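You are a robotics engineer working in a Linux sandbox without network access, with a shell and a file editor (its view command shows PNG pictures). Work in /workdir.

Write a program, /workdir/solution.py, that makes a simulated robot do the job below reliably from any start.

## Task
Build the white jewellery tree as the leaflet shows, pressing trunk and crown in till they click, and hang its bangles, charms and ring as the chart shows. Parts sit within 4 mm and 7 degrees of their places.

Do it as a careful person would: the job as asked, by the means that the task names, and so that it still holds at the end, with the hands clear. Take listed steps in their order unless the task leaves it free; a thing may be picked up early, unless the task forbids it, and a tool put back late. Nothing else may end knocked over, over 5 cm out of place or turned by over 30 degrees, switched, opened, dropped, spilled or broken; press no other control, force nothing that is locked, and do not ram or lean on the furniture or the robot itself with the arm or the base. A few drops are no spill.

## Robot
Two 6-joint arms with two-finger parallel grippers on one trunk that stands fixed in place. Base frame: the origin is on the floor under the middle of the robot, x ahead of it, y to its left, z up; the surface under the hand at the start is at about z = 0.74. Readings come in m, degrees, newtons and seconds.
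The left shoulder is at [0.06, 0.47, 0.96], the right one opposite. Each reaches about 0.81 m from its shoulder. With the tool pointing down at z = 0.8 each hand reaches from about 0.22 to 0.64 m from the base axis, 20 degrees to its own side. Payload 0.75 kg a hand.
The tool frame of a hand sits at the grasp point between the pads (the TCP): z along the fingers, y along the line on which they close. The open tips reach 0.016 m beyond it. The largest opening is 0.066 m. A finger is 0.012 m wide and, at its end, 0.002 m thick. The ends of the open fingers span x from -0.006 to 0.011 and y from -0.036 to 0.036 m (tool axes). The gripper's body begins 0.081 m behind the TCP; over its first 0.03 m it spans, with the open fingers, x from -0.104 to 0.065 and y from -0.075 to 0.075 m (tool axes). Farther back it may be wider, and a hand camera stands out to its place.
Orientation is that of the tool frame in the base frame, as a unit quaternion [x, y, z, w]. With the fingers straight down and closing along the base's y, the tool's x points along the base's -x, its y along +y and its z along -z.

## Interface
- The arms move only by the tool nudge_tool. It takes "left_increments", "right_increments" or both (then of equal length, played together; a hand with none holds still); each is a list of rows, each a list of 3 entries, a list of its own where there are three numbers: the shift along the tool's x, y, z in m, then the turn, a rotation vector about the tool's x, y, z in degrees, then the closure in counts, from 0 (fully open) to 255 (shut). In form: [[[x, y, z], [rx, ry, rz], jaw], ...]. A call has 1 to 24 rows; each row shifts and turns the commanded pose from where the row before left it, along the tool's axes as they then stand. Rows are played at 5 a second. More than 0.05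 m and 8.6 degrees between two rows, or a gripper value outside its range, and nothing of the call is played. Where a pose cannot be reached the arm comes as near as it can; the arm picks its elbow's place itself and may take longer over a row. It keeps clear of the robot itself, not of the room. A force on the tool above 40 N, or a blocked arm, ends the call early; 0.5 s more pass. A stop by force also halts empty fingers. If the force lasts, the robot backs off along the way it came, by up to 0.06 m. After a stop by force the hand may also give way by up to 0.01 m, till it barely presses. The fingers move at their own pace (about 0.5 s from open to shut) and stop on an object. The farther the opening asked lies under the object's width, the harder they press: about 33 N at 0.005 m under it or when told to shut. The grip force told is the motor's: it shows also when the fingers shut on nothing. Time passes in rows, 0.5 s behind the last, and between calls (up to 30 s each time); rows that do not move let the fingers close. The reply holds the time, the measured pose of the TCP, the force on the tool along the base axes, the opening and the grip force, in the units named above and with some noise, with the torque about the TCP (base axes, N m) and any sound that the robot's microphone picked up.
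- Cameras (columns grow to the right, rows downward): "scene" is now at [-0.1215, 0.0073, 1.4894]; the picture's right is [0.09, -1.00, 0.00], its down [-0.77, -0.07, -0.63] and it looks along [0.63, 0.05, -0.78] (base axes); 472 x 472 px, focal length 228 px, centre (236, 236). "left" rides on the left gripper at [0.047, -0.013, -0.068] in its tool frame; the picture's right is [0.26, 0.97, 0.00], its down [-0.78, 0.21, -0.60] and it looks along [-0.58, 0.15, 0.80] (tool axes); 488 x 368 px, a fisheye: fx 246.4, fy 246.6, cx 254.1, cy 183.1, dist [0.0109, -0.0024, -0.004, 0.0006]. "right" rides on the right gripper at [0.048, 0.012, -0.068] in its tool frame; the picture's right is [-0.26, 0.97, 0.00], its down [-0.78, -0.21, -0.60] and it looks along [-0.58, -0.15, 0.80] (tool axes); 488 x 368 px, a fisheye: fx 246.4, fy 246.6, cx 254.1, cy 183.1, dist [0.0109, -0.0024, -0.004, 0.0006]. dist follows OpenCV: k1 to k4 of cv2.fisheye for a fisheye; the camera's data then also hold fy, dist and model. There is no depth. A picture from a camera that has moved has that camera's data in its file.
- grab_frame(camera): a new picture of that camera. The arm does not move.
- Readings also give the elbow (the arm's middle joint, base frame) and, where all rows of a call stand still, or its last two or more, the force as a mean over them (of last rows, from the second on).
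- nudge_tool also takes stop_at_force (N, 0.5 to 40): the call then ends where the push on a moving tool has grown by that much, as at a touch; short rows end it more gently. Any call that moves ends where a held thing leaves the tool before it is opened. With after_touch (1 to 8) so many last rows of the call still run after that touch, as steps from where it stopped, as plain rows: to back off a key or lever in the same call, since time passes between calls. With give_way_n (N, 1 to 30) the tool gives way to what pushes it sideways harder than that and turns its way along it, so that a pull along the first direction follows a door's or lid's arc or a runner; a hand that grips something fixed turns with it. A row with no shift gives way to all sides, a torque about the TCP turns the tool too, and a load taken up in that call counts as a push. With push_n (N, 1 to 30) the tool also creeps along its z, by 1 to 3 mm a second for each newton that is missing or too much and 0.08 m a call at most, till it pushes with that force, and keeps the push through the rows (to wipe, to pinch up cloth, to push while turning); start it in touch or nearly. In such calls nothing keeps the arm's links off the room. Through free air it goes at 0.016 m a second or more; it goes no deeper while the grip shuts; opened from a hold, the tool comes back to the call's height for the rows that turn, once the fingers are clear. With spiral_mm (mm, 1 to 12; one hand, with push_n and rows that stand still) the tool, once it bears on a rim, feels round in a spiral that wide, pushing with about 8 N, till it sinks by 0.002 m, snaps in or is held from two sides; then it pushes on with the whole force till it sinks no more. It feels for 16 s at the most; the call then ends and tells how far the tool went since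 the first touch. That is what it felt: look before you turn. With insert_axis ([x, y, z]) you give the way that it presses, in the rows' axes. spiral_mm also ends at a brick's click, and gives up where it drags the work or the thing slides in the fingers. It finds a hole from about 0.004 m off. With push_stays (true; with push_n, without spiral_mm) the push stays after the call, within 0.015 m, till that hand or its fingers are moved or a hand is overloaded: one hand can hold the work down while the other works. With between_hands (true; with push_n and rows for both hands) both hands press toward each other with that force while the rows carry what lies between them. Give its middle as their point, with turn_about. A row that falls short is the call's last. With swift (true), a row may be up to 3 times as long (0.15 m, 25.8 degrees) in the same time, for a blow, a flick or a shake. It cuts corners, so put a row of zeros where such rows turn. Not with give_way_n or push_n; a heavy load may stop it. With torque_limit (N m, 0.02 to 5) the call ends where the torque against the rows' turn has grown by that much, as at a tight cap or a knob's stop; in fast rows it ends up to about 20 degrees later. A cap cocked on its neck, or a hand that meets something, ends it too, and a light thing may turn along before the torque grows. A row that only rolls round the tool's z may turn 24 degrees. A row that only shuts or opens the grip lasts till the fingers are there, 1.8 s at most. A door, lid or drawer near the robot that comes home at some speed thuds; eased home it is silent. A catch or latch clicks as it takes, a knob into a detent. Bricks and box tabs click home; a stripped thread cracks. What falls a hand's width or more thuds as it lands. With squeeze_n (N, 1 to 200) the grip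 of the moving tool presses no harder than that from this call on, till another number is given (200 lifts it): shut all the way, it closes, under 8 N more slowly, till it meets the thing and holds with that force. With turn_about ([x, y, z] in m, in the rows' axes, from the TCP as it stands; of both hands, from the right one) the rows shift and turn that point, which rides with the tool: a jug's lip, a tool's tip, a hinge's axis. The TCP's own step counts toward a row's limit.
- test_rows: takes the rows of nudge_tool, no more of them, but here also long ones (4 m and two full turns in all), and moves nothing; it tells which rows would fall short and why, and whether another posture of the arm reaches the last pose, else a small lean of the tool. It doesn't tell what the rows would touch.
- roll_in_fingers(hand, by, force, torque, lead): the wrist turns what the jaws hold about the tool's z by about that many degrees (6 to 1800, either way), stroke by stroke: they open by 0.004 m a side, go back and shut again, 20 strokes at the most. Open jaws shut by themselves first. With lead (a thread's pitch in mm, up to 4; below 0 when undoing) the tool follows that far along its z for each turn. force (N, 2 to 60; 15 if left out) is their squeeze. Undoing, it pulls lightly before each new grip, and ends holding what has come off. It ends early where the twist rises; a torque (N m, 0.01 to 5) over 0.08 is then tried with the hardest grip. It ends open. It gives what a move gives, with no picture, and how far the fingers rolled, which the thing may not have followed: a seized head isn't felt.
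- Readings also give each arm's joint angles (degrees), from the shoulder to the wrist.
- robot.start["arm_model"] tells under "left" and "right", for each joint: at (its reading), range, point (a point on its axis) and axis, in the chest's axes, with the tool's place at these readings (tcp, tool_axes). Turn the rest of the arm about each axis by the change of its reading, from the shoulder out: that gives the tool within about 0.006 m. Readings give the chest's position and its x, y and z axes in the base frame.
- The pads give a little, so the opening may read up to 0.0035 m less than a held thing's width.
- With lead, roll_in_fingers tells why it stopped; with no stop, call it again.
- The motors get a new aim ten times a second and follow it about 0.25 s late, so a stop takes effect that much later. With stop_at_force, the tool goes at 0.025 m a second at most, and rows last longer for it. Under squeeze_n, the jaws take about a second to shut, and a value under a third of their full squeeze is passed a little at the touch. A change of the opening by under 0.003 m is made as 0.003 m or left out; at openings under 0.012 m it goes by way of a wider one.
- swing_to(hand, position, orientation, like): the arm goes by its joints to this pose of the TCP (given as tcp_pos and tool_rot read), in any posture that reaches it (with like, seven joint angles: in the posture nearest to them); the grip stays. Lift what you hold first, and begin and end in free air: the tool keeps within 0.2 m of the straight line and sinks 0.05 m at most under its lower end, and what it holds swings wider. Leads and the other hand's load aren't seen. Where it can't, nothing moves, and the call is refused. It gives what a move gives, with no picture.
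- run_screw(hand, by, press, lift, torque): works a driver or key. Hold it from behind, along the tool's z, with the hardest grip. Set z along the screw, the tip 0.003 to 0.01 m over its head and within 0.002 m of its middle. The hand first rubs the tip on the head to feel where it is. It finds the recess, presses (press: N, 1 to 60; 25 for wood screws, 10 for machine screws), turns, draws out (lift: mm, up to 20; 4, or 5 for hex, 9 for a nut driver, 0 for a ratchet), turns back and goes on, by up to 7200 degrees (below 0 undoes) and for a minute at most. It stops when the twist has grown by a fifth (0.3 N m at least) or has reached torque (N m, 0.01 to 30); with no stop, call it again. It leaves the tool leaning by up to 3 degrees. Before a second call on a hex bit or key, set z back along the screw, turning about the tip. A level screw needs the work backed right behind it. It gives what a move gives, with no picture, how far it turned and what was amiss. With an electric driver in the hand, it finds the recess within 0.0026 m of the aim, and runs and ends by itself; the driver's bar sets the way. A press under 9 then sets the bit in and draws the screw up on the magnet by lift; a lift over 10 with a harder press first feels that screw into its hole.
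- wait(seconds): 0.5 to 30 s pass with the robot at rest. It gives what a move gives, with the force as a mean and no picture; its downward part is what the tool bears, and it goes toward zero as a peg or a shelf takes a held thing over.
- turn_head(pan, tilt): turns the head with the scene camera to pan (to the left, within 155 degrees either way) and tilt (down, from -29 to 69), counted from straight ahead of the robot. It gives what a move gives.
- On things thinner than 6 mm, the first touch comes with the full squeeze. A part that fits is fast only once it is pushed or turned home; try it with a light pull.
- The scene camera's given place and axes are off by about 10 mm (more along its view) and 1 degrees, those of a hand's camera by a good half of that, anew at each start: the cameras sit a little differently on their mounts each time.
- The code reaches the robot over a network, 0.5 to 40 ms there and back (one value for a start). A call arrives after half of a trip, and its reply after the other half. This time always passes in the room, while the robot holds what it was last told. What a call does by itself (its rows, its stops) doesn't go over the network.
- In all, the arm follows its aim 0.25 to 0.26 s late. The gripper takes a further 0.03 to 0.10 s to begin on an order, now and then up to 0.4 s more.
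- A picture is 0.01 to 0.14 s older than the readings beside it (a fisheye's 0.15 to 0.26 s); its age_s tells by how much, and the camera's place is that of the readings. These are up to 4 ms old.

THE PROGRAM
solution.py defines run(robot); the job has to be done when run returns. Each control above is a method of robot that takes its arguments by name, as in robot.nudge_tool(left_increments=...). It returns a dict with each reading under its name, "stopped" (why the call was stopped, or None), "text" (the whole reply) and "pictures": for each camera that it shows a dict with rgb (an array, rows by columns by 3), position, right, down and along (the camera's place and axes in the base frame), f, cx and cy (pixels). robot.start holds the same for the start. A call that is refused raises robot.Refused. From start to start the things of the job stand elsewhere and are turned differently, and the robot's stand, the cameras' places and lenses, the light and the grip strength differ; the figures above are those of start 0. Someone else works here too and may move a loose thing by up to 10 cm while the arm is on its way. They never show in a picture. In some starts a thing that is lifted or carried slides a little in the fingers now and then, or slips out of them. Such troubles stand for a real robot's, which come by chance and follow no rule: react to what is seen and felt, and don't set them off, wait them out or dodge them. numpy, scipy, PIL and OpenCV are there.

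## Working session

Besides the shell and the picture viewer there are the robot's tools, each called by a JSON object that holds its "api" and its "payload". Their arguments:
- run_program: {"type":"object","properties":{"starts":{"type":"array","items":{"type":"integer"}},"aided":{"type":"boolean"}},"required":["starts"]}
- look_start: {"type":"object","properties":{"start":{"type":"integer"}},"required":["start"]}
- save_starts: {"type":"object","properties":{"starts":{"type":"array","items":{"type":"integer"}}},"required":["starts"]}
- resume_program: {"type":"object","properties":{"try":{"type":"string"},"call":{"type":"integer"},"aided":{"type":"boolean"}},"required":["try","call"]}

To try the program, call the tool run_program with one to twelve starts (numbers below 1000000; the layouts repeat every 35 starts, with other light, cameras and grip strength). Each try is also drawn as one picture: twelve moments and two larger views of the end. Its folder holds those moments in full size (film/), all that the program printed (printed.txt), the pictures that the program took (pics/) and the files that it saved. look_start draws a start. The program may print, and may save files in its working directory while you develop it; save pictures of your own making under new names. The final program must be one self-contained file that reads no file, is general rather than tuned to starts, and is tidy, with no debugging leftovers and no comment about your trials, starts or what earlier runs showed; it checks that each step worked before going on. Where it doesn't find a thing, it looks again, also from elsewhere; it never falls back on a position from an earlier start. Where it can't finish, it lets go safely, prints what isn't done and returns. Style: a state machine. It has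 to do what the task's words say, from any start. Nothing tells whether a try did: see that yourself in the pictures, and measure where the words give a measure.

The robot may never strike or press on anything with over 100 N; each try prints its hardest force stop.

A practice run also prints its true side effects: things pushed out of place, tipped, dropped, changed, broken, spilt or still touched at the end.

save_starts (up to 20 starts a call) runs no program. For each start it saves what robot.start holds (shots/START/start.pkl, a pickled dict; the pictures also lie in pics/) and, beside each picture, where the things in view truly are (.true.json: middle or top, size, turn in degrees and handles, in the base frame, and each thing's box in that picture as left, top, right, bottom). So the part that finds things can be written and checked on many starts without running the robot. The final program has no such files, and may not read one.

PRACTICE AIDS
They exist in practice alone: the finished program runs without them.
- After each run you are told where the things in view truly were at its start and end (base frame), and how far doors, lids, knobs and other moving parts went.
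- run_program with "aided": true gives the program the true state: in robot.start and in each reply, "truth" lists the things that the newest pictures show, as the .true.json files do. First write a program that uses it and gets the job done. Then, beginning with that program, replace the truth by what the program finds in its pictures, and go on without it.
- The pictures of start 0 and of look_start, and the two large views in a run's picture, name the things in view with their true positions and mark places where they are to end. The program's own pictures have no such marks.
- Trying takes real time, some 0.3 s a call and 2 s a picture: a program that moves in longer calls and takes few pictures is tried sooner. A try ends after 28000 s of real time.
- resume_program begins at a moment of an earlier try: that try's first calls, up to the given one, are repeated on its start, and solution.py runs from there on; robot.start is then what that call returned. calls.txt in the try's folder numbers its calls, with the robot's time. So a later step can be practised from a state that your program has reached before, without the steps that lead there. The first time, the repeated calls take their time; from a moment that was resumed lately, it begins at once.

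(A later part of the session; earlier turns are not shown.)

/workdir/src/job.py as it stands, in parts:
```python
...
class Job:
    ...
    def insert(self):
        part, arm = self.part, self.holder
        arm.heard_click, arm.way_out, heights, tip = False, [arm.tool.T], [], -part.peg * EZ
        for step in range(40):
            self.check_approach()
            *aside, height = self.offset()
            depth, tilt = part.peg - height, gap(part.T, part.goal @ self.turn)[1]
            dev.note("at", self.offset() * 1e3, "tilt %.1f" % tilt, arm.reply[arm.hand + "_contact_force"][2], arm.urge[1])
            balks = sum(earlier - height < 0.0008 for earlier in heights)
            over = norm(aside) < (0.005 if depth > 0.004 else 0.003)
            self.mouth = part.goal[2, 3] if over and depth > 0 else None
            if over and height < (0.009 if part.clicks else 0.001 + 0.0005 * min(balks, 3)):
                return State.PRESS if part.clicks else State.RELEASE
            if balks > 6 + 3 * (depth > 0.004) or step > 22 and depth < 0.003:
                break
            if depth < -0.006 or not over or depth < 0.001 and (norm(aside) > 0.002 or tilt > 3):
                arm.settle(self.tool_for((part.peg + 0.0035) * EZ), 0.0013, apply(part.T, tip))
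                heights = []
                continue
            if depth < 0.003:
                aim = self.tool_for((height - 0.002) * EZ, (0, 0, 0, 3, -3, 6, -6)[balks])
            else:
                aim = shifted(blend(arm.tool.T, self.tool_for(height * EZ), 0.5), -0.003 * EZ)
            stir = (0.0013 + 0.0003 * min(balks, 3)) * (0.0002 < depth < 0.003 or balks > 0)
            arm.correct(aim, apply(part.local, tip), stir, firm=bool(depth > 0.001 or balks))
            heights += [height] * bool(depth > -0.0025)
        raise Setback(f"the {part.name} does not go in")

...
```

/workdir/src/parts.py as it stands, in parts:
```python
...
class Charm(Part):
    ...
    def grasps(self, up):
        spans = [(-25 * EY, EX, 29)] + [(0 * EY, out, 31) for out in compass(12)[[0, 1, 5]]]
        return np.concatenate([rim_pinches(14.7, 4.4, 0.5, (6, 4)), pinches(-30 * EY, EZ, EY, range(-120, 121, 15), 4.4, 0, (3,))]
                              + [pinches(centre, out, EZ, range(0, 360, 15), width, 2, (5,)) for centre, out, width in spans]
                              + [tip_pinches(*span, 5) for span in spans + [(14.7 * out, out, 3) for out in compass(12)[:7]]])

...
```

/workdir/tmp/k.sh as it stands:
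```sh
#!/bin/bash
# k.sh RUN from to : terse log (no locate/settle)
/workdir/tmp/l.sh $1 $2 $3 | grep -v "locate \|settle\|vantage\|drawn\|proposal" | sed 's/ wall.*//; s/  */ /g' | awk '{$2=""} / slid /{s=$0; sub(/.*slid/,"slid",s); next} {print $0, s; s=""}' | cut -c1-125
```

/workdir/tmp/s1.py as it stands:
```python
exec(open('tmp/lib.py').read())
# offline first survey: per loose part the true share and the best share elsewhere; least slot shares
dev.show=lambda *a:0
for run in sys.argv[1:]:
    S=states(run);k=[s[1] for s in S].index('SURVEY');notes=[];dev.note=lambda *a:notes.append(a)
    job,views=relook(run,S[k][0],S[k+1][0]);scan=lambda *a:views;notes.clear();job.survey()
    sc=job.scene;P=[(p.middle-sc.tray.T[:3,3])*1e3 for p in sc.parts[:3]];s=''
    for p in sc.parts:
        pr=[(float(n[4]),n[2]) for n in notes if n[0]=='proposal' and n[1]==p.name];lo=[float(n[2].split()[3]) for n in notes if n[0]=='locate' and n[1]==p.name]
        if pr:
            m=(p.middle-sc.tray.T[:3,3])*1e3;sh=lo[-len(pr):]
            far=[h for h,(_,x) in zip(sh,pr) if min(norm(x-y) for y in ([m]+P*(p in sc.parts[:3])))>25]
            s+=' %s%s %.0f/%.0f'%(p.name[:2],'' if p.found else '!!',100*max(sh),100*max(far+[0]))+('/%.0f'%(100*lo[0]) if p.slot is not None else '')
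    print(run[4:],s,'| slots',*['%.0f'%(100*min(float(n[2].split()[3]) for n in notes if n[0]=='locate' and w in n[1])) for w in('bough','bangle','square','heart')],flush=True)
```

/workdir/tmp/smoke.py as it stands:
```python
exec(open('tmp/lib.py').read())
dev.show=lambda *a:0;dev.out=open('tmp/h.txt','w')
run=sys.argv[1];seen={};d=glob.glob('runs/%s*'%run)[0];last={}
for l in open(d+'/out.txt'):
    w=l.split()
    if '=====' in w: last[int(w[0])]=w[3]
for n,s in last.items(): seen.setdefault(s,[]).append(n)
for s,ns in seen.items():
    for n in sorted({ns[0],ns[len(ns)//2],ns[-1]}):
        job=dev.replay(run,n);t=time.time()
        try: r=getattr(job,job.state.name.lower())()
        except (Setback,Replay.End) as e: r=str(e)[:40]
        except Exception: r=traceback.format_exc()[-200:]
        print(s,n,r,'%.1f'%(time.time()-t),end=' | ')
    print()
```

```bash
cd /workdir && export OMP_NUM_THREADS=1 OPENBLAS_NUM_THREADS=1 && sed -i 's/tip_pinches(\*span, 5)/tip_pinches(*span, 9)/' src/parts.py; for r in runs/02[45]*; do echo -n "$(grep -c "===== PRESS" $r/out.txt)/$(grep -c "REPLY.*snap" $r/out.txt) "; done; echo; grep -h "REPLY" runs/025*/out.txt | sed 's/.*REPLY//' | cut -c1-60 | sort | uniq -c | sort -rn | head; tmp/k.sh 025_start63 695 740 | cut -c1-120; python3 tmp/smoke.py 025_start65 2>&1 | grep -v "^$" | grep -i "error\|File" | cut -c1-400; python3 tmp/s1.py 025_start63 025_start62 2>&1 | cut -c1-300
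```

```text
4/4 4/4 0/0 4/4 4/4 4/4 4/4 4/4 4/4 4/4 4/4 4/4 2/2 4/4 4/4 4/4 4/4 4/4 4/4 4/4 
     38  {'heard': 'snap'}
     20  {'heard': 'thud'}
      1  {'arm_model': {'left': {'at': [50.63, 10.01, 0.0, 77.57, 0.
      1  {'arm_model': {'left': {'at': [50.11, 7.65, 0.0, 73.43, 0.0
      1  {'arm_model': {'left': {'at': [39.08, 1.52, 0.0, 84.4, -0.0
      1  {'arm_model': {'left': {'at': [38.49, -1.11, 0.0, 86.52, -0
      1  {'arm_model': {'left': {'at': [38.24, -2.55, 0.0, 89.65, -0
      1  {'arm_model': {'left': {'at': [33.14, -3.69, 0.0, 103.77, -
      1  {'arm_model': {'left': {'at': [31.23, 4.38, 0.0, 93.02, -0.
      1  {'arm_model': {'left': {'at': [28.9, 5.37, 0.0, 83.89, -0.0
696  at [ 0.7 0.03 17.88] tilt 1.3 -0.9 0.0 slid [-0. -0.26 2.36 -2.06 -1.98 1.97]
699  at [ 0.33 0.58 15.94] tilt 0.6 -1.1 0.0 slid [ 0.15 -0.26 2.2 -2.17 -2.11 2.06]
702  at [ 0.74 -0.42 13.91] tilt 0.1 -1.4 0.0 slid [ 0.16 -0.21 2.2 -2.3 -1.98 2.12]
705  at [ 0.72 -0.38 13.71] tilt 0.6 2.5 0.0 slid [ 0.14 -0.2 2.34 -1.99 -1.45 1.96]
708  at [ 0.52 -0.16 13.53] tilt 0.8 6.9 0.0 slid [ 0.14 -0.17 2.35 -2.07 -1.47 1.97]
711  at [ 0.27 -0.15 13.59] tilt 2.5 3.7 0.0 slid [ 0.2 -0.18 2.23 -0.86 -0.34 1.22]
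714  at [-0.1 -0.21 13.68] tilt 3.5 10.8 1.0 slid [ 0.19 -0.17 2.16 -0.3 -0.67 0.69]
721  at [-0.14 1.14 18.88] tilt 0.7 -1.2 0.0 slid [ 0.43 -0.19 2.22 -1.35 -1.22 1. ]
724  at [-1.3 2.15 15.3 ] tilt 0.6 -0.7 0.0 slid [ 0.19 -0.15 2.21 -1.23 -1.06 0.95]
731  at [-1.51 0.92 17.17] tilt 1.2 -0.5 0.0 slid [ 0.16 -0.16 2.17 -0.95 -0.99 0.87]
734  at [-1.24 -0.44 15.88] tilt 1.7 0.1 0.0 slid [ 0.28 -0.21 2.23 -0.89 -1.01 0.92]
737  at [-0.55 -0.01 11.94] tilt 2.1 -2.7 0.0 slid [ 0.1 -0.16 2.31 -0.98 -0.88 0.91]
737  SETBACK INSERT the long left bough does not go in 
737  ===== RECOVER long left bough 
start63  lo 82/26/12 me 68/23/14 sh 58/25/12 cr 64/25/8 sp 63/32/5 gr 69/15 | slots 74 47 60 43
start62  lo 70/28/18 me 74/26/18 sp 54/41/7 gr 55/0 | slots 72 46 61 48
```

```bash
cd /workdir && sed -i 's/step > 22 and depth < 0.003/step > 24 and depth < 0.0015/' src/job.py && ./mk.py "stop=sum(p.times_given_up for p in job.scene.parts)>3 or dev.clock>3300" && rm -rf runs/023_start{35,37,40,44,46,47,50} && cp -r src tmp/src_026
```

```text
2924 lines
```

{"api": "run_program", "payload": {"starts": [68,69,72,73,74,75,92,96,102,106]}}

```text
start 68: the program ran to its end; ended at 2245 s after 1426 calls; force stops 0; side effects: none; picture: runs/026_start68/film.png
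truly, at the start (base frame, m): long bough middle [0.391, 0.331, 0.789], turned 90.0 degrees; purple resin bangle middle [0.625, -0.165, 0.783], turned 0.0 degrees; long bough middle [0.438, 0.331, 0.789], turned 90.0 degrees; teal resin bangle middle [0.625, -0.217, 0.783], turned 0.0 degrees; medium bough middle [0.485, 0.322, 0.789], turned 90.0 degrees; red resin bangle middle [0.625, -0.269, 0.783], turned 0.0 degrees; medium bough middle [0.532, 0.322, 0.789], turned 90.0 degrees; yellow resin bangle middle [0.533, -0.165, 0.783], turned 0.0 degrees; short bough middle [0.578, 0.313, 0.79], turned 90.0 degrees; blue resin bangle middle [0.533, -0.217, 0.783], turned 0.0 degrees; short bough middle [0.625, 0.313, 0.79], turned 90.0 degrees; orange resin bangle middle [0.533, -0.269, 0.783], turned 0.0 degrees; heart hoop charm middle [0.443, -0.25, 0.781], turned 0.0 degrees; square hoop charm middle [0.443, -0.295, 0.781], turned 0.0 degrees; ring spur middle [0.66, 0.196, 0.781], turned 141.0 degrees; green resin ring middle [0.448, -0.393, 0.745], turned -139.0 degrees
truly, at the end (base frame, m): long bough middle [0.602, -0.046, 0.869], turned -66.0 degrees; purple resin bangle middle [0.609, -0.058, 0.844], turned 23.0 degrees; long bough middle [0.519, 0.145, 0.869], turned 114.0 degrees; teal resin bangle middle [0.512, 0.159, 0.844], turned -151.0 degrees; medium bough middle [0.518, -0.035, 0.945], turned -116.0 degrees; red resin bangle middle [0.517, -0.04, 0.919], turned -23.0 degrees; medium bough middle [0.603, 0.134, 0.945], turned 64.0 degrees; yellow resin bangle middle [0.604, 0.139, 0.92], turned -43.0 degrees; short bough middle [0.594, -0.029, 1.005], turned -67.0 degrees; blue resin bangle middle [0.593, -0.026, 0.981], turned 22.0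 degrees; short bough middle [0.528, 0.128, 1.005], turned 113.0 degrees; orange resin bangle middle [0.528, 0.128, 0.98], turned 167.0 degrees; heart hoop charm middle [0.536, 0.008, 1.035], turned -30.0 degrees; square hoop charm middle [0.585, 0.091, 1.035], turned 150.0 degrees; ring spur middle [0.506, 0.05, 0.788], turned -180.0 degrees; green resin ring middle [0.506, 0.05, 0.785], turned 122.0 degrees
insert: the medium trunk does not go in

start 69: the program ran to its end; ended at 2723 s after 1812 calls; force stops 0; side effects: none; picture: runs/026_start69/film.png
truly, at the start (base frame, m): long bough middle [0.341, 0.181, 0.789], turned 90.0 degrees; purple resin bangle middle [0.575, -0.315, 0.783], turned 0.0 degrees; long bough middle [0.388, 0.181, 0.789], turned 90.0 degrees; teal resin bangle middle [0.575, -0.367, 0.783], turned 0.0 degrees; medium bough middle [0.435, 0.172, 0.789], turned 90.0 degrees; red resin bangle middle [0.575, -0.419, 0.783], turned 0.0 degrees; medium bough middle [0.482, 0.172, 0.789], turned 90.0 degrees; yellow resin bangle middle [0.483, -0.315, 0.783], turned 0.0 degrees; short bough middle [0.528, 0.163, 0.79], turned 90.0 degrees; blue resin bangle middle [0.483, -0.367, 0.783], turned 0.0 degrees; short bough middle [0.575, 0.163, 0.79], turned 90.0 degrees; orange resin bangle middle [0.483, -0.419, 0.783], turned 0.0 degrees; heart hoop charm middle [0.393, -0.4, 0.781], turned 0.0 degrees; square hoop charm middle [0.393, -0.445, 0.781], turned 0.0 degrees; ring spur middle [0.605, -0.043, 0.781], turned 59.0 degrees; green resin ring middle [0.265, -0.181, 0.745], turned -82.0 degrees
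truly, at the end (base frame, m): long bough middle [0.552, -0.196, 0.869], turned -66.0 degrees; purple resin bangle middle [0.558, -0.209, 0.844], turned 22.0 degrees; long bough middle [0.471, -0.005, 0.869], turned 114.0 degrees; teal resin bangle middle [0.464, 0.007, 0.843], turned 22.0 degrees; medium bough middle [0.469, -0.185, 0.945], turned -116.0 degrees; red resin bangle middle [0.467, -0.191, 0.919], turned -27.0 degrees; medium bough middle [0.554, -0.016, 0.945], turned 64.0 degrees; yellow resin bangle middle [0.555, -0.011, 0.92], turned 157.0 degrees; short bough middle [0.543, -0.18, 1.005], turned -68.0 degrees; blue resin bangle middle [0.543, -0.179, 0.98], turned 22.0 degrees; short bough middle [0.48, -0.022, 1.005], turned 112.0 degrees; orange resin bangle middle [0.481, -0.023, 0.98], turned 23.0 degrees; heart hoop charm middle [0.487, -0.142, 1.035], turned 149.0 degrees; square hoop charm middle [0.537, -0.059, 1.035], turned -32.0 degrees; ring spur middle [0.456, -0.101, 0.788], turned -90.0 degrees; green resin ring middle [0.456, -0.102, 0.785], turned -3.0 degrees
set_down: the spur had to be put down
pick: the spur is not where it was
insert: the spur has turned too far in the fingers
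set_down: the spur had to be put down
insert: the spur has turned too far in the fingers
set_down: the spur had to be put down
The tree is built and hung.

start 72: the program ran to its end; ended at 2500 s after 1525 calls; force stops 0; side effects: none; picture: runs/026_start72/film.png
truly, at the start (base frame, m): long bough middle [0.391, 0.281, 0.789], turned 90.0 degrees; purple resin bangle middle [0.625, -0.215, 0.783], turned 0.0 degrees; long bough middle [0.438, 0.281, 0.789], turned 90.0 degrees; teal resin bangle middle [0.625, -0.267, 0.783], turned 0.0 degrees; medium bough middle [0.485, 0.272, 0.789], turned 90.0 degrees; red resin bangle middle [0.625, -0.319, 0.783], turned 0.0 degrees; medium bough middle [0.532, 0.272, 0.789], turned 90.0 degrees; yellow resin bangle middle [0.533, -0.215, 0.783], turned 0.0 degrees; short bough middle [0.578, 0.263, 0.79], turned 90.0 degrees; blue resin bangle middle [0.533, -0.267, 0.783], turned 0.0 degrees; short bough middle [0.625, 0.263, 0.79], turned 90.0 degrees; orange resin bangle middle [0.533, -0.319, 0.783], turned 0.0 degrees; heart hoop charm middle [0.443, -0.3, 0.781], turned 0.0 degrees; square hoop charm middle [0.443, -0.345, 0.781], turned 0.0 degrees; ring spur middle [0.649, -0.073, 0.781], turned 179.0 degrees; green resin ring middle [0.51, -0.13, 0.756], turned -7.0 degrees
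truly, at the end (base frame, m): long bough middle [0.601, -0.096, 0.869], turned -67.0 degrees; purple resin bangle middle [0.607, -0.109, 0.844], turned 23.0 degrees; long bough middle [0.521, 0.095, 0.869], turned 113.0 degrees; teal resin bangle middle [0.515, 0.108, 0.844], turned 21.0 degrees; medium bough middle [0.519, -0.085, 0.945], turned -116.0 degrees; red resin bangle middle [0.517, -0.091, 0.92], turned -25.0 degrees; medium bough middle [0.603, 0.084, 0.945], turned 64.0 degrees; yellow resin bangle middle [0.605, 0.089, 0.92], turned -13.0 degrees; short bough middle [0.593, -0.079, 1.005], turned -68.0 degrees; blue resin bangle middle [0.593, -0.078, 0.98], turned 21.0 degrees; short bough middle [0.529, 0.078, 1.005], turned 112.0 degrees; orange resin bangle middle [0.529, 0.078, 0.98], turned 25.0 degrees; heart hoop charm middle [0.536, -0.042, 1.035], turned -31.0 degrees; square hoop charm middle [0.586, 0.042, 1.035], turned -30.0 degrees; ring spur middle [0.506, 0.0, 0.788], turned -178.0 degrees; green resin ring middle [0.507, 0.0, 0.785], turned -147.0 degrees

start 73: the program ran to its end; ended at 2395 s after 1543 calls; force stops 0; side effects: none; picture: runs/026_start73/film.png
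truly, at the start (base frame, m): long bough middle [0.391, 0.331, 0.789], turned 90.0 degrees; purple resin bangle middle [0.625, -0.165, 0.783], turned 0.0 degrees; long bough middle [0.438, 0.331, 0.789], turned 90.0 degrees; teal resin bangle middle [0.625, -0.217, 0.783], turned 0.0 degrees; medium bough middle [0.485, 0.322, 0.789], turned 90.0 degrees; red resin bangle middle [0.625, -0.269, 0.783], turned 0.0 degrees; medium bough middle [0.532, 0.322, 0.789], turned 90.0 degrees; yellow resin bangle middle [0.533, -0.165, 0.783], turned 0.0 degrees; short bough middle [0.578, 0.313, 0.79], turned 90.0 degrees; blue resin bangle middle [0.533, -0.217, 0.783], turned 0.0 degrees; short bough middle [0.625, 0.313, 0.79], turned 90.0 degrees; orange resin bangle middle [0.533, -0.269, 0.783], turned 0.0 degrees; heart hoop charm middle [0.443, -0.25, 0.781], turned 0.0 degrees; square hoop charm middle [0.443, -0.295, 0.781], turned 0.0 degrees; ring spur middle [0.706, 0.109, 0.77], turned 10.0 degrees; green resin ring middle [0.375, -0.346, 0.745], turned -45.0 degrees
truly, at the end (base frame, m): long bough middle [0.601, -0.046, 0.869], turned -67.0 degrees; purple resin bangle middle [0.607, -0.057, 0.844], turned 23.0 degrees; long bough middle [0.521, 0.146, 0.869], turned 113.0 degrees; teal resin bangle middle [0.514, 0.158, 0.843], turned -150.0 degrees; medium bough middle [0.517, -0.034, 0.945], turned -117.0 degrees; red resin bangle middle [0.516, -0.038, 0.92], turned -22.0 degrees; medium bough middle [0.605, 0.134, 0.945], turned 63.0 degrees; yellow resin bangle middle [0.606, 0.139, 0.919], turned -28.0 degrees; short bough middle [0.594, -0.029, 1.005], turned -67.0 degrees; blue resin bangle middle [0.593, -0.027, 0.98], turned 24.0 degrees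; short bough middle [0.528, 0.128, 1.005], turned 113.0 degrees; orange resin bangle middle [0.528, 0.13, 0.98], turned 29.0 degrees; heart hoop charm middle [0.537, 0.007, 1.035], turned -30.0 degrees; square hoop charm middle [0.584, 0.09, 1.035], turned 144.0 degrees; ring spur middle [0.506, 0.05, 0.788], turned 0.0 degrees; green resin ring middle [0.506, 0.051, 0.785], turned -103.0 degrees
pick: the left arm has fallen short
draw: the short left bough does not come out
hang: the right arm is held up
The tree is built and hung.

start 74: the program ran to its end; ended at 3354 s after 1700 calls; force stops 0; side effects: none; picture: runs/026_start74/film.png
truly, at the start (base frame, m): long bough middle [0.391, 0.331, 0.789], turned 90.0 degrees; purple resin bangle middle [0.625, -0.165, 0.783], turned 0.0 degrees; long bough middle [0.438, 0.331, 0.789], turned 90.0 degrees; teal resin bangle middle [0.625, -0.217, 0.783], turned 0.0 degrees; medium bough middle [0.485, 0.322, 0.789], turned 90.0 degrees; red resin bangle middle [0.625, -0.269, 0.783], turned 0.0 degrees; medium bough middle [0.532, 0.322, 0.789], turned 90.0 degrees; yellow resin bangle middle [0.533, -0.165, 0.783], turned 0.0 degrees; short bough middle [0.578, 0.313, 0.79], turned 90.0 degrees; blue resin bangle middle [0.533, -0.217, 0.783], turned 0.0 degrees; short bough middle [0.625, 0.313, 0.79], turned 90.0 degrees; orange resin bangle middle [0.533, -0.269, 0.783], turned 0.0 degrees; heart hoop charm middle [0.443, -0.25, 0.781], turned 0.0 degrees; square hoop charm middle [0.443, -0.295, 0.781], turned 0.0 degrees; ring spur middle [0.656, -0.006, 0.781], turned -102.0 degrees; green resin ring middle [0.533, -0.114, 0.756], turned -126.0 degrees
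truly, at the end (base frame, m): long bough middle [0.601, -0.046, 0.87], turned -66.0 degrees; purple resin bangle middle [0.625, -0.165, 0.784], turned 0.0 degrees; long bough middle [0.519, 0.144, 0.87], turned 114.0 degrees; teal resin bangle middle [0.625, -0.217, 0.784], turned 0.0 degrees; medium bough middle [0.517, -0.035, 0.945], turned -116.0 degrees; red resin bangle middle [0.625, -0.269, 0.784], turned 0.0 degrees; medium bough middle [0.602, 0.133, 0.945], turned 64.0 degrees; yellow resin bangle middle [0.533, -0.165, 0.784], turned 0.0 degrees; blue resin bangle middle [0.533, -0.217, 0.784], turned 0.0 degrees; short bough middle [0.625, 0.312, 0.79], turned 90.0 degrees; orange resin bangle middle [0.533, -0.269, 0.784], turned 0.0 degrees; heart hoop charm middle [0.442, -0.25, 0.781], turned 0.0 degrees; square hoop charm middle [0.443, -0.295, 0.781], turned 0.0 degrees; ring spur middle [0.39, -0.034, 0.782], turned -97.0 degrees; long trunk piece middle [0.56, 0.049, 0.81], turned 90.0 degrees; medium trunk piece middle [0.56, 0.049, 0.893], turned 90.0 degrees
inspect: something has fallen
survey: the short right bough is nowhere to be seen
survey: the short right bough is nowhere to be seen
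survey: the short right bough is nowhere to be seen
survey: the short right bough is nowhere to be seen
survey: the short right bough is nowhere to be seen
survey: the short right bough is nowhere to be seen
survey: the short right bough is nowhere to be seen
survey: the short right bough is nowhere to be seen
survey: the short right bough is nowhere to be seen
survey: the short right bough is nowhere to be seen
survey: the short right bough is nowhere to be seen
survey: the short right bough is nowhere to be seen

start 75: the program ran to its end; ended at 2488 s after 1542 calls; force stops 0; side effects: none; picture: runs/026_start75/film.png
truly, at the start (base frame, m): long bough middle [0.391, 0.331, 0.789], turned 90.0 degrees; purple resin bangle middle [0.625, -0.165, 0.783], turned 0.0 degrees; long bough middle [0.438, 0.331, 0.789], turned 90.0 degrees; teal resin bangle middle [0.625, -0.217, 0.783], turned 0.0 degrees; medium bough middle [0.485, 0.322, 0.789], turned 90.0 degrees; red resin bangle middle [0.625, -0.269, 0.783], turned 0.0 degrees; medium bough middle [0.532, 0.322, 0.789], turned 90.0 degrees; yellow resin bangle middle [0.533, -0.165, 0.783], turned 0.0 degrees; short bough middle [0.578, 0.313, 0.79], turned 90.0 degrees; blue resin bangle middle [0.533, -0.217, 0.783], turned 0.0 degrees; short bough middle [0.625, 0.313, 0.79], turned 90.0 degrees; orange resin bangle middle [0.533, -0.269, 0.783], turned 0.0 degrees; heart hoop charm middle [0.443, -0.25, 0.781], turned 0.0 degrees; square hoop charm middle [0.443, -0.295, 0.781], turned 0.0 degrees; green resin ring middle [0.609, -0.129, 0.756], turned 132.0 degrees; long trunk piece middle [0.423, 0.15, 0.765], turned 174.0 degrees
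truly, at the end (base frame, m): long bough middle [0.602, -0.046, 0.869], turned -66.0 degrees; purple resin bangle middle [0.609, -0.059, 0.844], turned 26.0 degrees; long bough middle [0.519, 0.144, 0.869], turned 114.0 degrees; teal resin bangle middle [0.512, 0.157, 0.844], turned -150.0 degrees; medium bough middle [0.519, -0.036, 0.945], turned -116.0 degrees; red resin bangle middle [0.518, -0.039, 0.92], turned -25.0 degrees; medium bough middle [0.603, 0.134, 0.945], turned 64.0 degrees; yellow resin bangle middle [0.604, 0.139, 0.919], turned -99.0 degrees; short bough middle [0.593, -0.029, 1.005], turned -68.0 degrees; blue resin bangle middle [0.592, -0.029, 0.98], turned 25.0 degrees; short bough middle [0.528, 0.128, 1.005], turned 112.0 degrees; orange resin bangle middle [0.529, 0.126, 0.98], turned 25.0 degrees; heart hoop charm middle [0.536, 0.007, 1.035], turned -30.0 degrees; square hoop charm middle [0.585, 0.092, 1.035], turned 150.0 degrees; ring spur middle [0.506, 0.05, 0.788], turned 180.0 degrees; green resin ring middle [0.507, 0.049, 0.785], turned -75.0 degrees
inspect: something has fallen
The tree is built and hung.

start 92: the program ran to its end; ended at 2333 s after 1480 calls; force stops 0; side effects: none; picture: runs/026_start92/film.png
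truly, at the start (base frame, m): long bough middle [0.391, 0.331, 0.789], turned 90.0 degrees; purple resin bangle middle [0.625, -0.165, 0.783], turned 0.0 degrees; long bough middle [0.438, 0.331, 0.789], turned 90.0 degrees; teal resin bangle middle [0.625, -0.217, 0.783], turned 0.0 degrees; medium bough middle [0.485, 0.322, 0.789], turned 90.0 degrees; red resin bangle middle [0.625, -0.269, 0.783], turned 0.0 degrees; medium bough middle [0.532, 0.322, 0.789], turned 90.0 degrees; yellow resin bangle middle [0.533, -0.165, 0.783], turned 0.0 degrees; short bough middle [0.578, 0.313, 0.79], turned 90.0 degrees; blue resin bangle middle [0.533, -0.217, 0.783], turned 0.0 degrees; short bough middle [0.625, 0.313, 0.79], turned 90.0 degrees; orange resin bangle middle [0.533, -0.269, 0.783], turned 0.0 degrees; heart hoop charm middle [0.443, -0.25, 0.781], turned 0.0 degrees; square hoop charm middle [0.443, -0.295, 0.781], turned 0.0 degrees; ring spur middle [0.692, -0.081, 0.77], turned -1.0 degrees; green resin ring middle [0.347, -0.27, 0.756], turned 180.0 degrees
truly, at the end (base frame, m): long bough middle [0.601, -0.047, 0.869], turned -68.0 degrees; purple resin bangle middle [0.607, -0.058, 0.844], turned 22.0 degrees; long bough middle [0.524, 0.146, 0.869], turned 112.0 degrees; teal resin bangle middle [0.516, 0.159, 0.843], turned -150.0 degrees; medium bough middle [0.517, -0.034, 0.945], turned -117.0 degrees; red resin bangle middle [0.516, -0.039, 0.92], turned -23.0 degrees; medium bough middle [0.607, 0.133, 0.945], turned 63.0 degrees; yellow resin bangle middle [0.608, 0.138, 0.92], turned 160.0 degrees; short bough middle [0.592, -0.03, 1.005], turned -69.0 degrees; blue resin bangle middle [0.592, -0.029, 0.98], turned 23.0 degrees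; short bough middle [0.532, 0.129, 1.005], turned 111.0 degrees; orange resin bangle middle [0.533, 0.128, 0.98], turned 24.0 degrees; heart hoop charm middle [0.536, 0.008, 1.035], turned -31.0 degrees; square hoop charm middle [0.588, 0.09, 1.035], turned 147.0 degrees; ring spur middle [0.507, 0.05, 0.788], turned 92.0 degrees; green resin ring middle [0.506, 0.051, 0.785], turned 93.0 degrees
bring: the right arm has fallen short
The tree is built and hung.

start 96: the program ran to its end; ended at 2639 s after 1664 calls; force stops 0; side effects: none; picture: runs/026_start96/film.png
truly, at the start (base frame, m): long bough middle [0.391, 0.331, 0.789], turned 90.0 degrees; purple resin bangle middle [0.625, -0.165, 0.783], turned 0.0 degrees; long bough middle [0.438, 0.331, 0.789], turned 90.0 degrees; teal resin bangle middle [0.625, -0.217, 0.783], turned 0.0 degrees; medium bough middle [0.485, 0.322, 0.789], turned 90.0 degrees; red resin bangle middle [0.625, -0.269, 0.783], turned 0.0 degrees; medium bough middle [0.532, 0.322, 0.789], turned 90.0 degrees; yellow resin bangle middle [0.533, -0.165, 0.783], turned 0.0 degrees; short bough middle [0.578, 0.313, 0.79], turned 90.0 degrees; blue resin bangle middle [0.533, -0.217, 0.783], turned 0.0 degrees; short bough middle [0.625, 0.313, 0.79], turned 90.0 degrees; orange resin bangle middle [0.533, -0.269, 0.783], turned 0.0 degrees; heart hoop charm middle [0.443, -0.25, 0.781], turned 0.0 degrees; ring spur middle [0.553, -0.119, 0.781], turned 53.0 degrees; green resin ring middle [0.35, -0.215, 0.756], turned 12.0 degrees; long trunk piece middle [0.405, 0.181, 0.778], turned 167.0 degrees
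truly, at the end (base frame, m): long bough middle [0.601, -0.046, 0.869], turned -66.0 degrees; purple resin bangle middle [0.607, -0.058, 0.844], turned 24.0 degrees; long bough middle [0.519, 0.145, 0.869], turned 114.0 degrees; teal resin bangle middle [0.512, 0.159, 0.843], turned -148.0 degrees; medium bough middle [0.517, -0.035, 0.945], turned -116.0 degrees; red resin bangle middle [0.516, -0.038, 0.919], turned -25.0 degrees; medium bough middle [0.603, 0.134, 0.945], turned 64.0 degrees; yellow resin bangle middle [0.605, 0.14, 0.919], turned -32.0 degrees; short bough middle [0.591, -0.029, 1.005], turned -68.0 degrees; blue resin bangle middle [0.591, -0.028, 0.98], turned 23.0 degrees; short bough middle [0.529, 0.129, 1.005], turned 112.0 degrees; orange resin bangle middle [0.529, 0.127, 0.98], turned 18.0 degrees; heart hoop charm middle [0.535, 0.008, 1.035], turned -31.0 degrees; square hoop charm middle [0.585, 0.091, 1.035], turned 147.0 degrees; ring spur middle [0.505, 0.05, 0.788], turned 93.0 degrees; green resin ring middle [0.507, 0.05, 0.785], turned 104.0 degrees
insert: the long right bough does not go in
insert: the long right bough does not go in
insert: the long right bough does not go in
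insert: the long right bough does not go in
The tree is built and hung.

start 102: the program ran to its end; ended at 2082 s after 1342 calls; force stops 0; side effects: none; picture: runs/026_start102/film.png
truly, at the start (base frame, m): long bough middle [0.341, 0.281, 0.789], turned 90.0 degrees; purple resin bangle middle [0.575, -0.215, 0.783], turned 0.0 degrees; long bough middle [0.388, 0.281, 0.789], turned 90.0 degrees; teal resin bangle middle [0.575, -0.267, 0.783], turned 0.0 degrees; medium bough middle [0.435, 0.272, 0.789], turned 90.0 degrees; red resin bangle middle [0.575, -0.319, 0.783], turned 0.0 degrees; medium bough middle [0.482, 0.272, 0.789], turned 90.0 degrees; yellow resin bangle middle [0.483, -0.215, 0.783], turned 0.0 degrees; short bough middle [0.528, 0.263, 0.79], turned 90.0 degrees; blue resin bangle middle [0.483, -0.267, 0.783], turned 0.0 degrees; short bough middle [0.575, 0.263, 0.79], turned 90.0 degrees; orange resin bangle middle [0.483, -0.319, 0.783], turned 0.0 degrees; heart hoop charm middle [0.393, -0.3, 0.781], turned 0.0 degrees; square hoop charm middle [0.393, -0.345, 0.781], turned 0.0 degrees; ring spur middle [0.666, -0.081, 0.77], turned 42.0 degrees; green resin ring middle [0.324, -0.406, 0.745], turned -76.0 degrees
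truly, at the end (base frame, m): long bough middle [0.552, -0.095, 0.869], turned -65.0 degrees; purple resin bangle middle [0.559, -0.105, 0.843], turned 28.0 degrees; long bough middle [0.468, 0.095, 0.869], turned 115.0 degrees; teal resin bangle middle [0.461, 0.105, 0.844], turned 23.0 degrees; medium bough middle [0.469, -0.085, 0.945], turned -115.0 degrees; red resin bangle middle [0.467, -0.089, 0.919], turned -24.0 degrees; medium bough middle [0.552, 0.085, 0.945], turned 65.0 degrees; yellow resin bangle middle [0.552, 0.088, 0.92], turned 135.0 degrees; short bough middle [0.543, -0.078, 1.005], turned -67.0 degrees; blue resin bangle middle [0.542, -0.076, 0.98], turned 23.0 degrees; short bough middle [0.477, 0.078, 1.005], turned 113.0 degrees; orange resin bangle middle [0.478, 0.077, 0.98], turned 23.0 degrees; heart hoop charm middle [0.486, -0.042, 1.035], turned -30.0 degrees; square hoop charm middle [0.535, 0.042, 1.035], turned 150.0 degrees; ring spur middle [0.455, 0.0, 0.788], turned 179.0 degrees; green resin ring middle [0.455, 0.0, 0.785], turned 7.0 degrees
The tree is built and hung.

start 106: the program ran to its end; ended at 2235 s after 1401 calls; force stops 0; side effects: none; picture: runs/026_start106/film.png
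truly, at the start (base frame, m): long bough middle [0.341, 0.281, 0.789], turned 90.0 degrees; purple resin bangle middle [0.575, -0.215, 0.783], turned 0.0 degrees; long bough middle [0.388, 0.281, 0.789], turned 90.0 degrees; teal resin bangle middle [0.575, -0.267, 0.783], turned 0.0 degrees; medium bough middle [0.435, 0.272, 0.789], turned 90.0 degrees; red resin bangle middle [0.575, -0.319, 0.783], turned 0.0 degrees; medium bough middle [0.482, 0.272, 0.789], turned 90.0 degrees; yellow resin bangle middle [0.483, -0.215, 0.783], turned 0.0 degrees; short bough middle [0.528, 0.263, 0.79], turned 90.0 degrees; blue resin bangle middle [0.483, -0.267, 0.783], turned 0.0 degrees; short bough middle [0.575, 0.263, 0.79], turned 90.0 degrees; orange resin bangle middle [0.483, -0.319, 0.783], turned 0.0 degrees; heart hoop charm middle [0.393, -0.3, 0.781], turned 0.0 degrees; square hoop charm middle [0.393, -0.345, 0.781], turned 0.0 degrees; ring spur middle [0.68, 0.061, 0.77], turned -52.0 degrees; green resin ring middle [0.298, -0.303, 0.756], turned -179.0 degrees
truly, at the end (base frame, m): long bough middle [0.552, -0.095, 0.869], turned -66.0 degrees; purple resin bangle middle [0.558, -0.107, 0.844], turned 24.0 degrees; long bough middle [0.469, 0.095, 0.869], turned 114.0 degrees; teal resin bangle middle [0.462, 0.109, 0.843], turned 23.0 degrees; medium bough middle [0.467, -0.084, 0.945], turned -116.0 degrees; red resin bangle middle [0.467, -0.089, 0.919], turned -26.0 degrees; medium bough middle [0.553, 0.085, 0.945], turned 64.0 degrees; yellow resin bangle middle [0.554, 0.089, 0.92], turned -2.0 degrees; short bough middle [0.542, -0.079, 1.005], turned -68.0 degrees; blue resin bangle middle [0.541, -0.075, 0.981], turned 20.0 degrees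; short bough middle [0.478, 0.079, 1.005], turned 112.0 degrees; orange resin bangle middle [0.479, 0.077, 0.98], turned 20.0 degrees; heart hoop charm middle [0.486, -0.04, 1.035], turned -30.0 degrees; square hoop charm middle [0.534, 0.041, 1.035], turned 149.0 degrees; ring spur middle [0.455, 0.0, 0.788], turned 1.0 degrees; green resin ring middle [0.456, 0.001, 0.785], turned -120.0 degrees
draw: stopped in row 8 (right hand): the held thing left the tool; the commanded pose is now the measured one
The tree is built and hung.
```

```bash
cd /workdir; df -h . | tail -1; ls runs | tail -15; for s in 68 72; do echo == $s; tail -n 15 runs/026_start$s/out.txt | cut -c1-260; done
```

```text
/dev/vda        252G   29G   53G  36% /
025_start64
025_start65
025_start66
025_start67
025_start77
026_start102
026_start106
026_start68
026_start69
026_start72
026_start73
026_start74
026_start75
026_start92
026_start96
== 68
1426 2245.0 REVIEW purple bangle True True [ 0.09  0.32 -0.48  0.6  -2.49  0.03]
1426 2245.0 locate yellow bangle blur 1.6 share 0.67 w 213 True  [-0.24  0.15 -0.21  0.23  0.89 -0.  ] [0.2  0.14 0.13 0.31 0.22 3.  ] |
1426 2245.0 REVIEW yellow bangle True True [ 0.43 -0.14  0.44  0.61  4.95 -0.02]
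1426 2245.0 locate red bangle blur 2.2 share 0.46 w 264 True  [ 0.8  -0.24  0.52 -0.08  1.84  0.  ] [0.15 0.11 0.06 0.19 0.15 3.  ] |
1426 2245.0 REVIEW red bangle True True [ 0.51 -0.91 -0.87 -0.99  3.22  0.01]
1426 2245.0 locate orange bangle blur 2.2 share 0.71 w 273 True  [ 0.13  0.35 -0.1   1.04 -0.36 -0.  ] [0.11 0.11 0.06 0.18 0.12 3.  ] |
1426 2245.0 REVIEW orange bangle True True [ 0.77 -0.28 -1.68 -0.16 -3.36  0.03]
1426 2245.0 locate blue bangle blur 1.6 share 0.40 w 202 True  [ 1.58 -0.28  0.13  0.89 -0.98  0.  ] [0.19 0.15 0.15 0.36 0.3  3.  ] |
1426 2245.0 REVIEW blue bangle True True [ 1.32 -0.44  1.62  0.1  -2.58  0.02]
1426 2245.0 locate square charm blur 1.7 share 0.76 w 91 True  [-0.04 -0.26  1.03  1.09  2.    0.43] [0.28 0.2  0.17 0.45 0.62 0.79] |
1426 2245.0 REVIEW square charm True True [ 0.22 -0.6   1.52  0.73 -0.04 -0.02]
1426 2245.0 locate heart charm blur 1.9 share 0.66 w 117 True  [ 0.   -0.1  -0.74 -0.28  2.04  0.58] [0.22 0.15 0.14 0.35 0.46 0.75] |
1426 2245.0 REVIEW heart charm True True [-0.7  -0.44 -0.67  0.05  0.28  4.73]
1426 2245.0 ===== CHOOSE  wall 3079 cpu 307 mem 244
1426 2245.0 end wall 3079 cpu 307
== 72
1525 2499.5 REVIEW purple bangle True True [-2.04 -0.23 -3.08  1.01 -4.25  0.21]
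1525 2499.5 locate yellow bangle blur 1.7 share 0.62 w 177 True  [ 0.16 -0.06  0.23  0.43  0.5   0.  ] [0.2  0.17 0.11 0.28 0.25 3.  ] |
1525 2499.5 REVIEW yellow bangle True True [ 0.65 -0.52 -0.22 -0.46  2.58 -0.01]
1525 2499.5 locate red bangle blur 2.0 share 0.55 w 291 True  [-0.71 -0.43  0.68 -0.44  1.34  0.  ] [0.07 0.07 0.08 0.21 0.22 3.  ] |
1525 2499.5 REVIEW red bangle True True [-0.09 -0.11 -1.15 -0.05 -1.09 -0.01]
1525 2499.5 locate orange bangle blur 1.9 share 0.68 w 264 True  [ 0.88 -0.2  -0.8  -0.64  2.27  0.  ] [0.1  0.08 0.11 0.23 0.21 3.  ] |
1525 2499.5 REVIEW orange bangle True True [ 0.18 -0.71 -0.74 -0.95  2.94 -0.  ]
1525 2499.5 locate blue bangle blur 1.6 share 0.49 w 163 True  [-0.57 -0.2  -0.17  0.82  0.89 -0.  ] [0.18 0.17 0.11 0.38 0.25 3.  ] |
1525 2499.5 REVIEW blue bangle True True [-0.84 -0.6  -0.79  0.09 -0.65  0.01]
1525 2499.5 locate square charm blur 1.7 share 0.73 w 142 True  [ 0.77 -0.62  0.08  0.07  1.33 -2.51] [0.19 0.17 0.14 0.34 0.5  0.61] |
1525 2499.5 REVIEW square charm True True [-0.04 -0.74 -0.64 -0.11  0.98  2.18]
1525 2499.5 locate heart charm blur 1.9 share 0.80 w 165 True  [-0.03 -0.43 -0.12  0.21 -0.15  0.42] [0.12 0.09 0.13 0.38 0.5  0.39] |
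1525 2499.5 REVIEW heart charm True True [ 0.47 -0.65  0.29  0.25 -0.37 -2.95]
1525 2499.5 ===== CHOOSE  wall 3383 cpu 373 mem 231
1525 2499.5 end wall 3383 cpu 373
```

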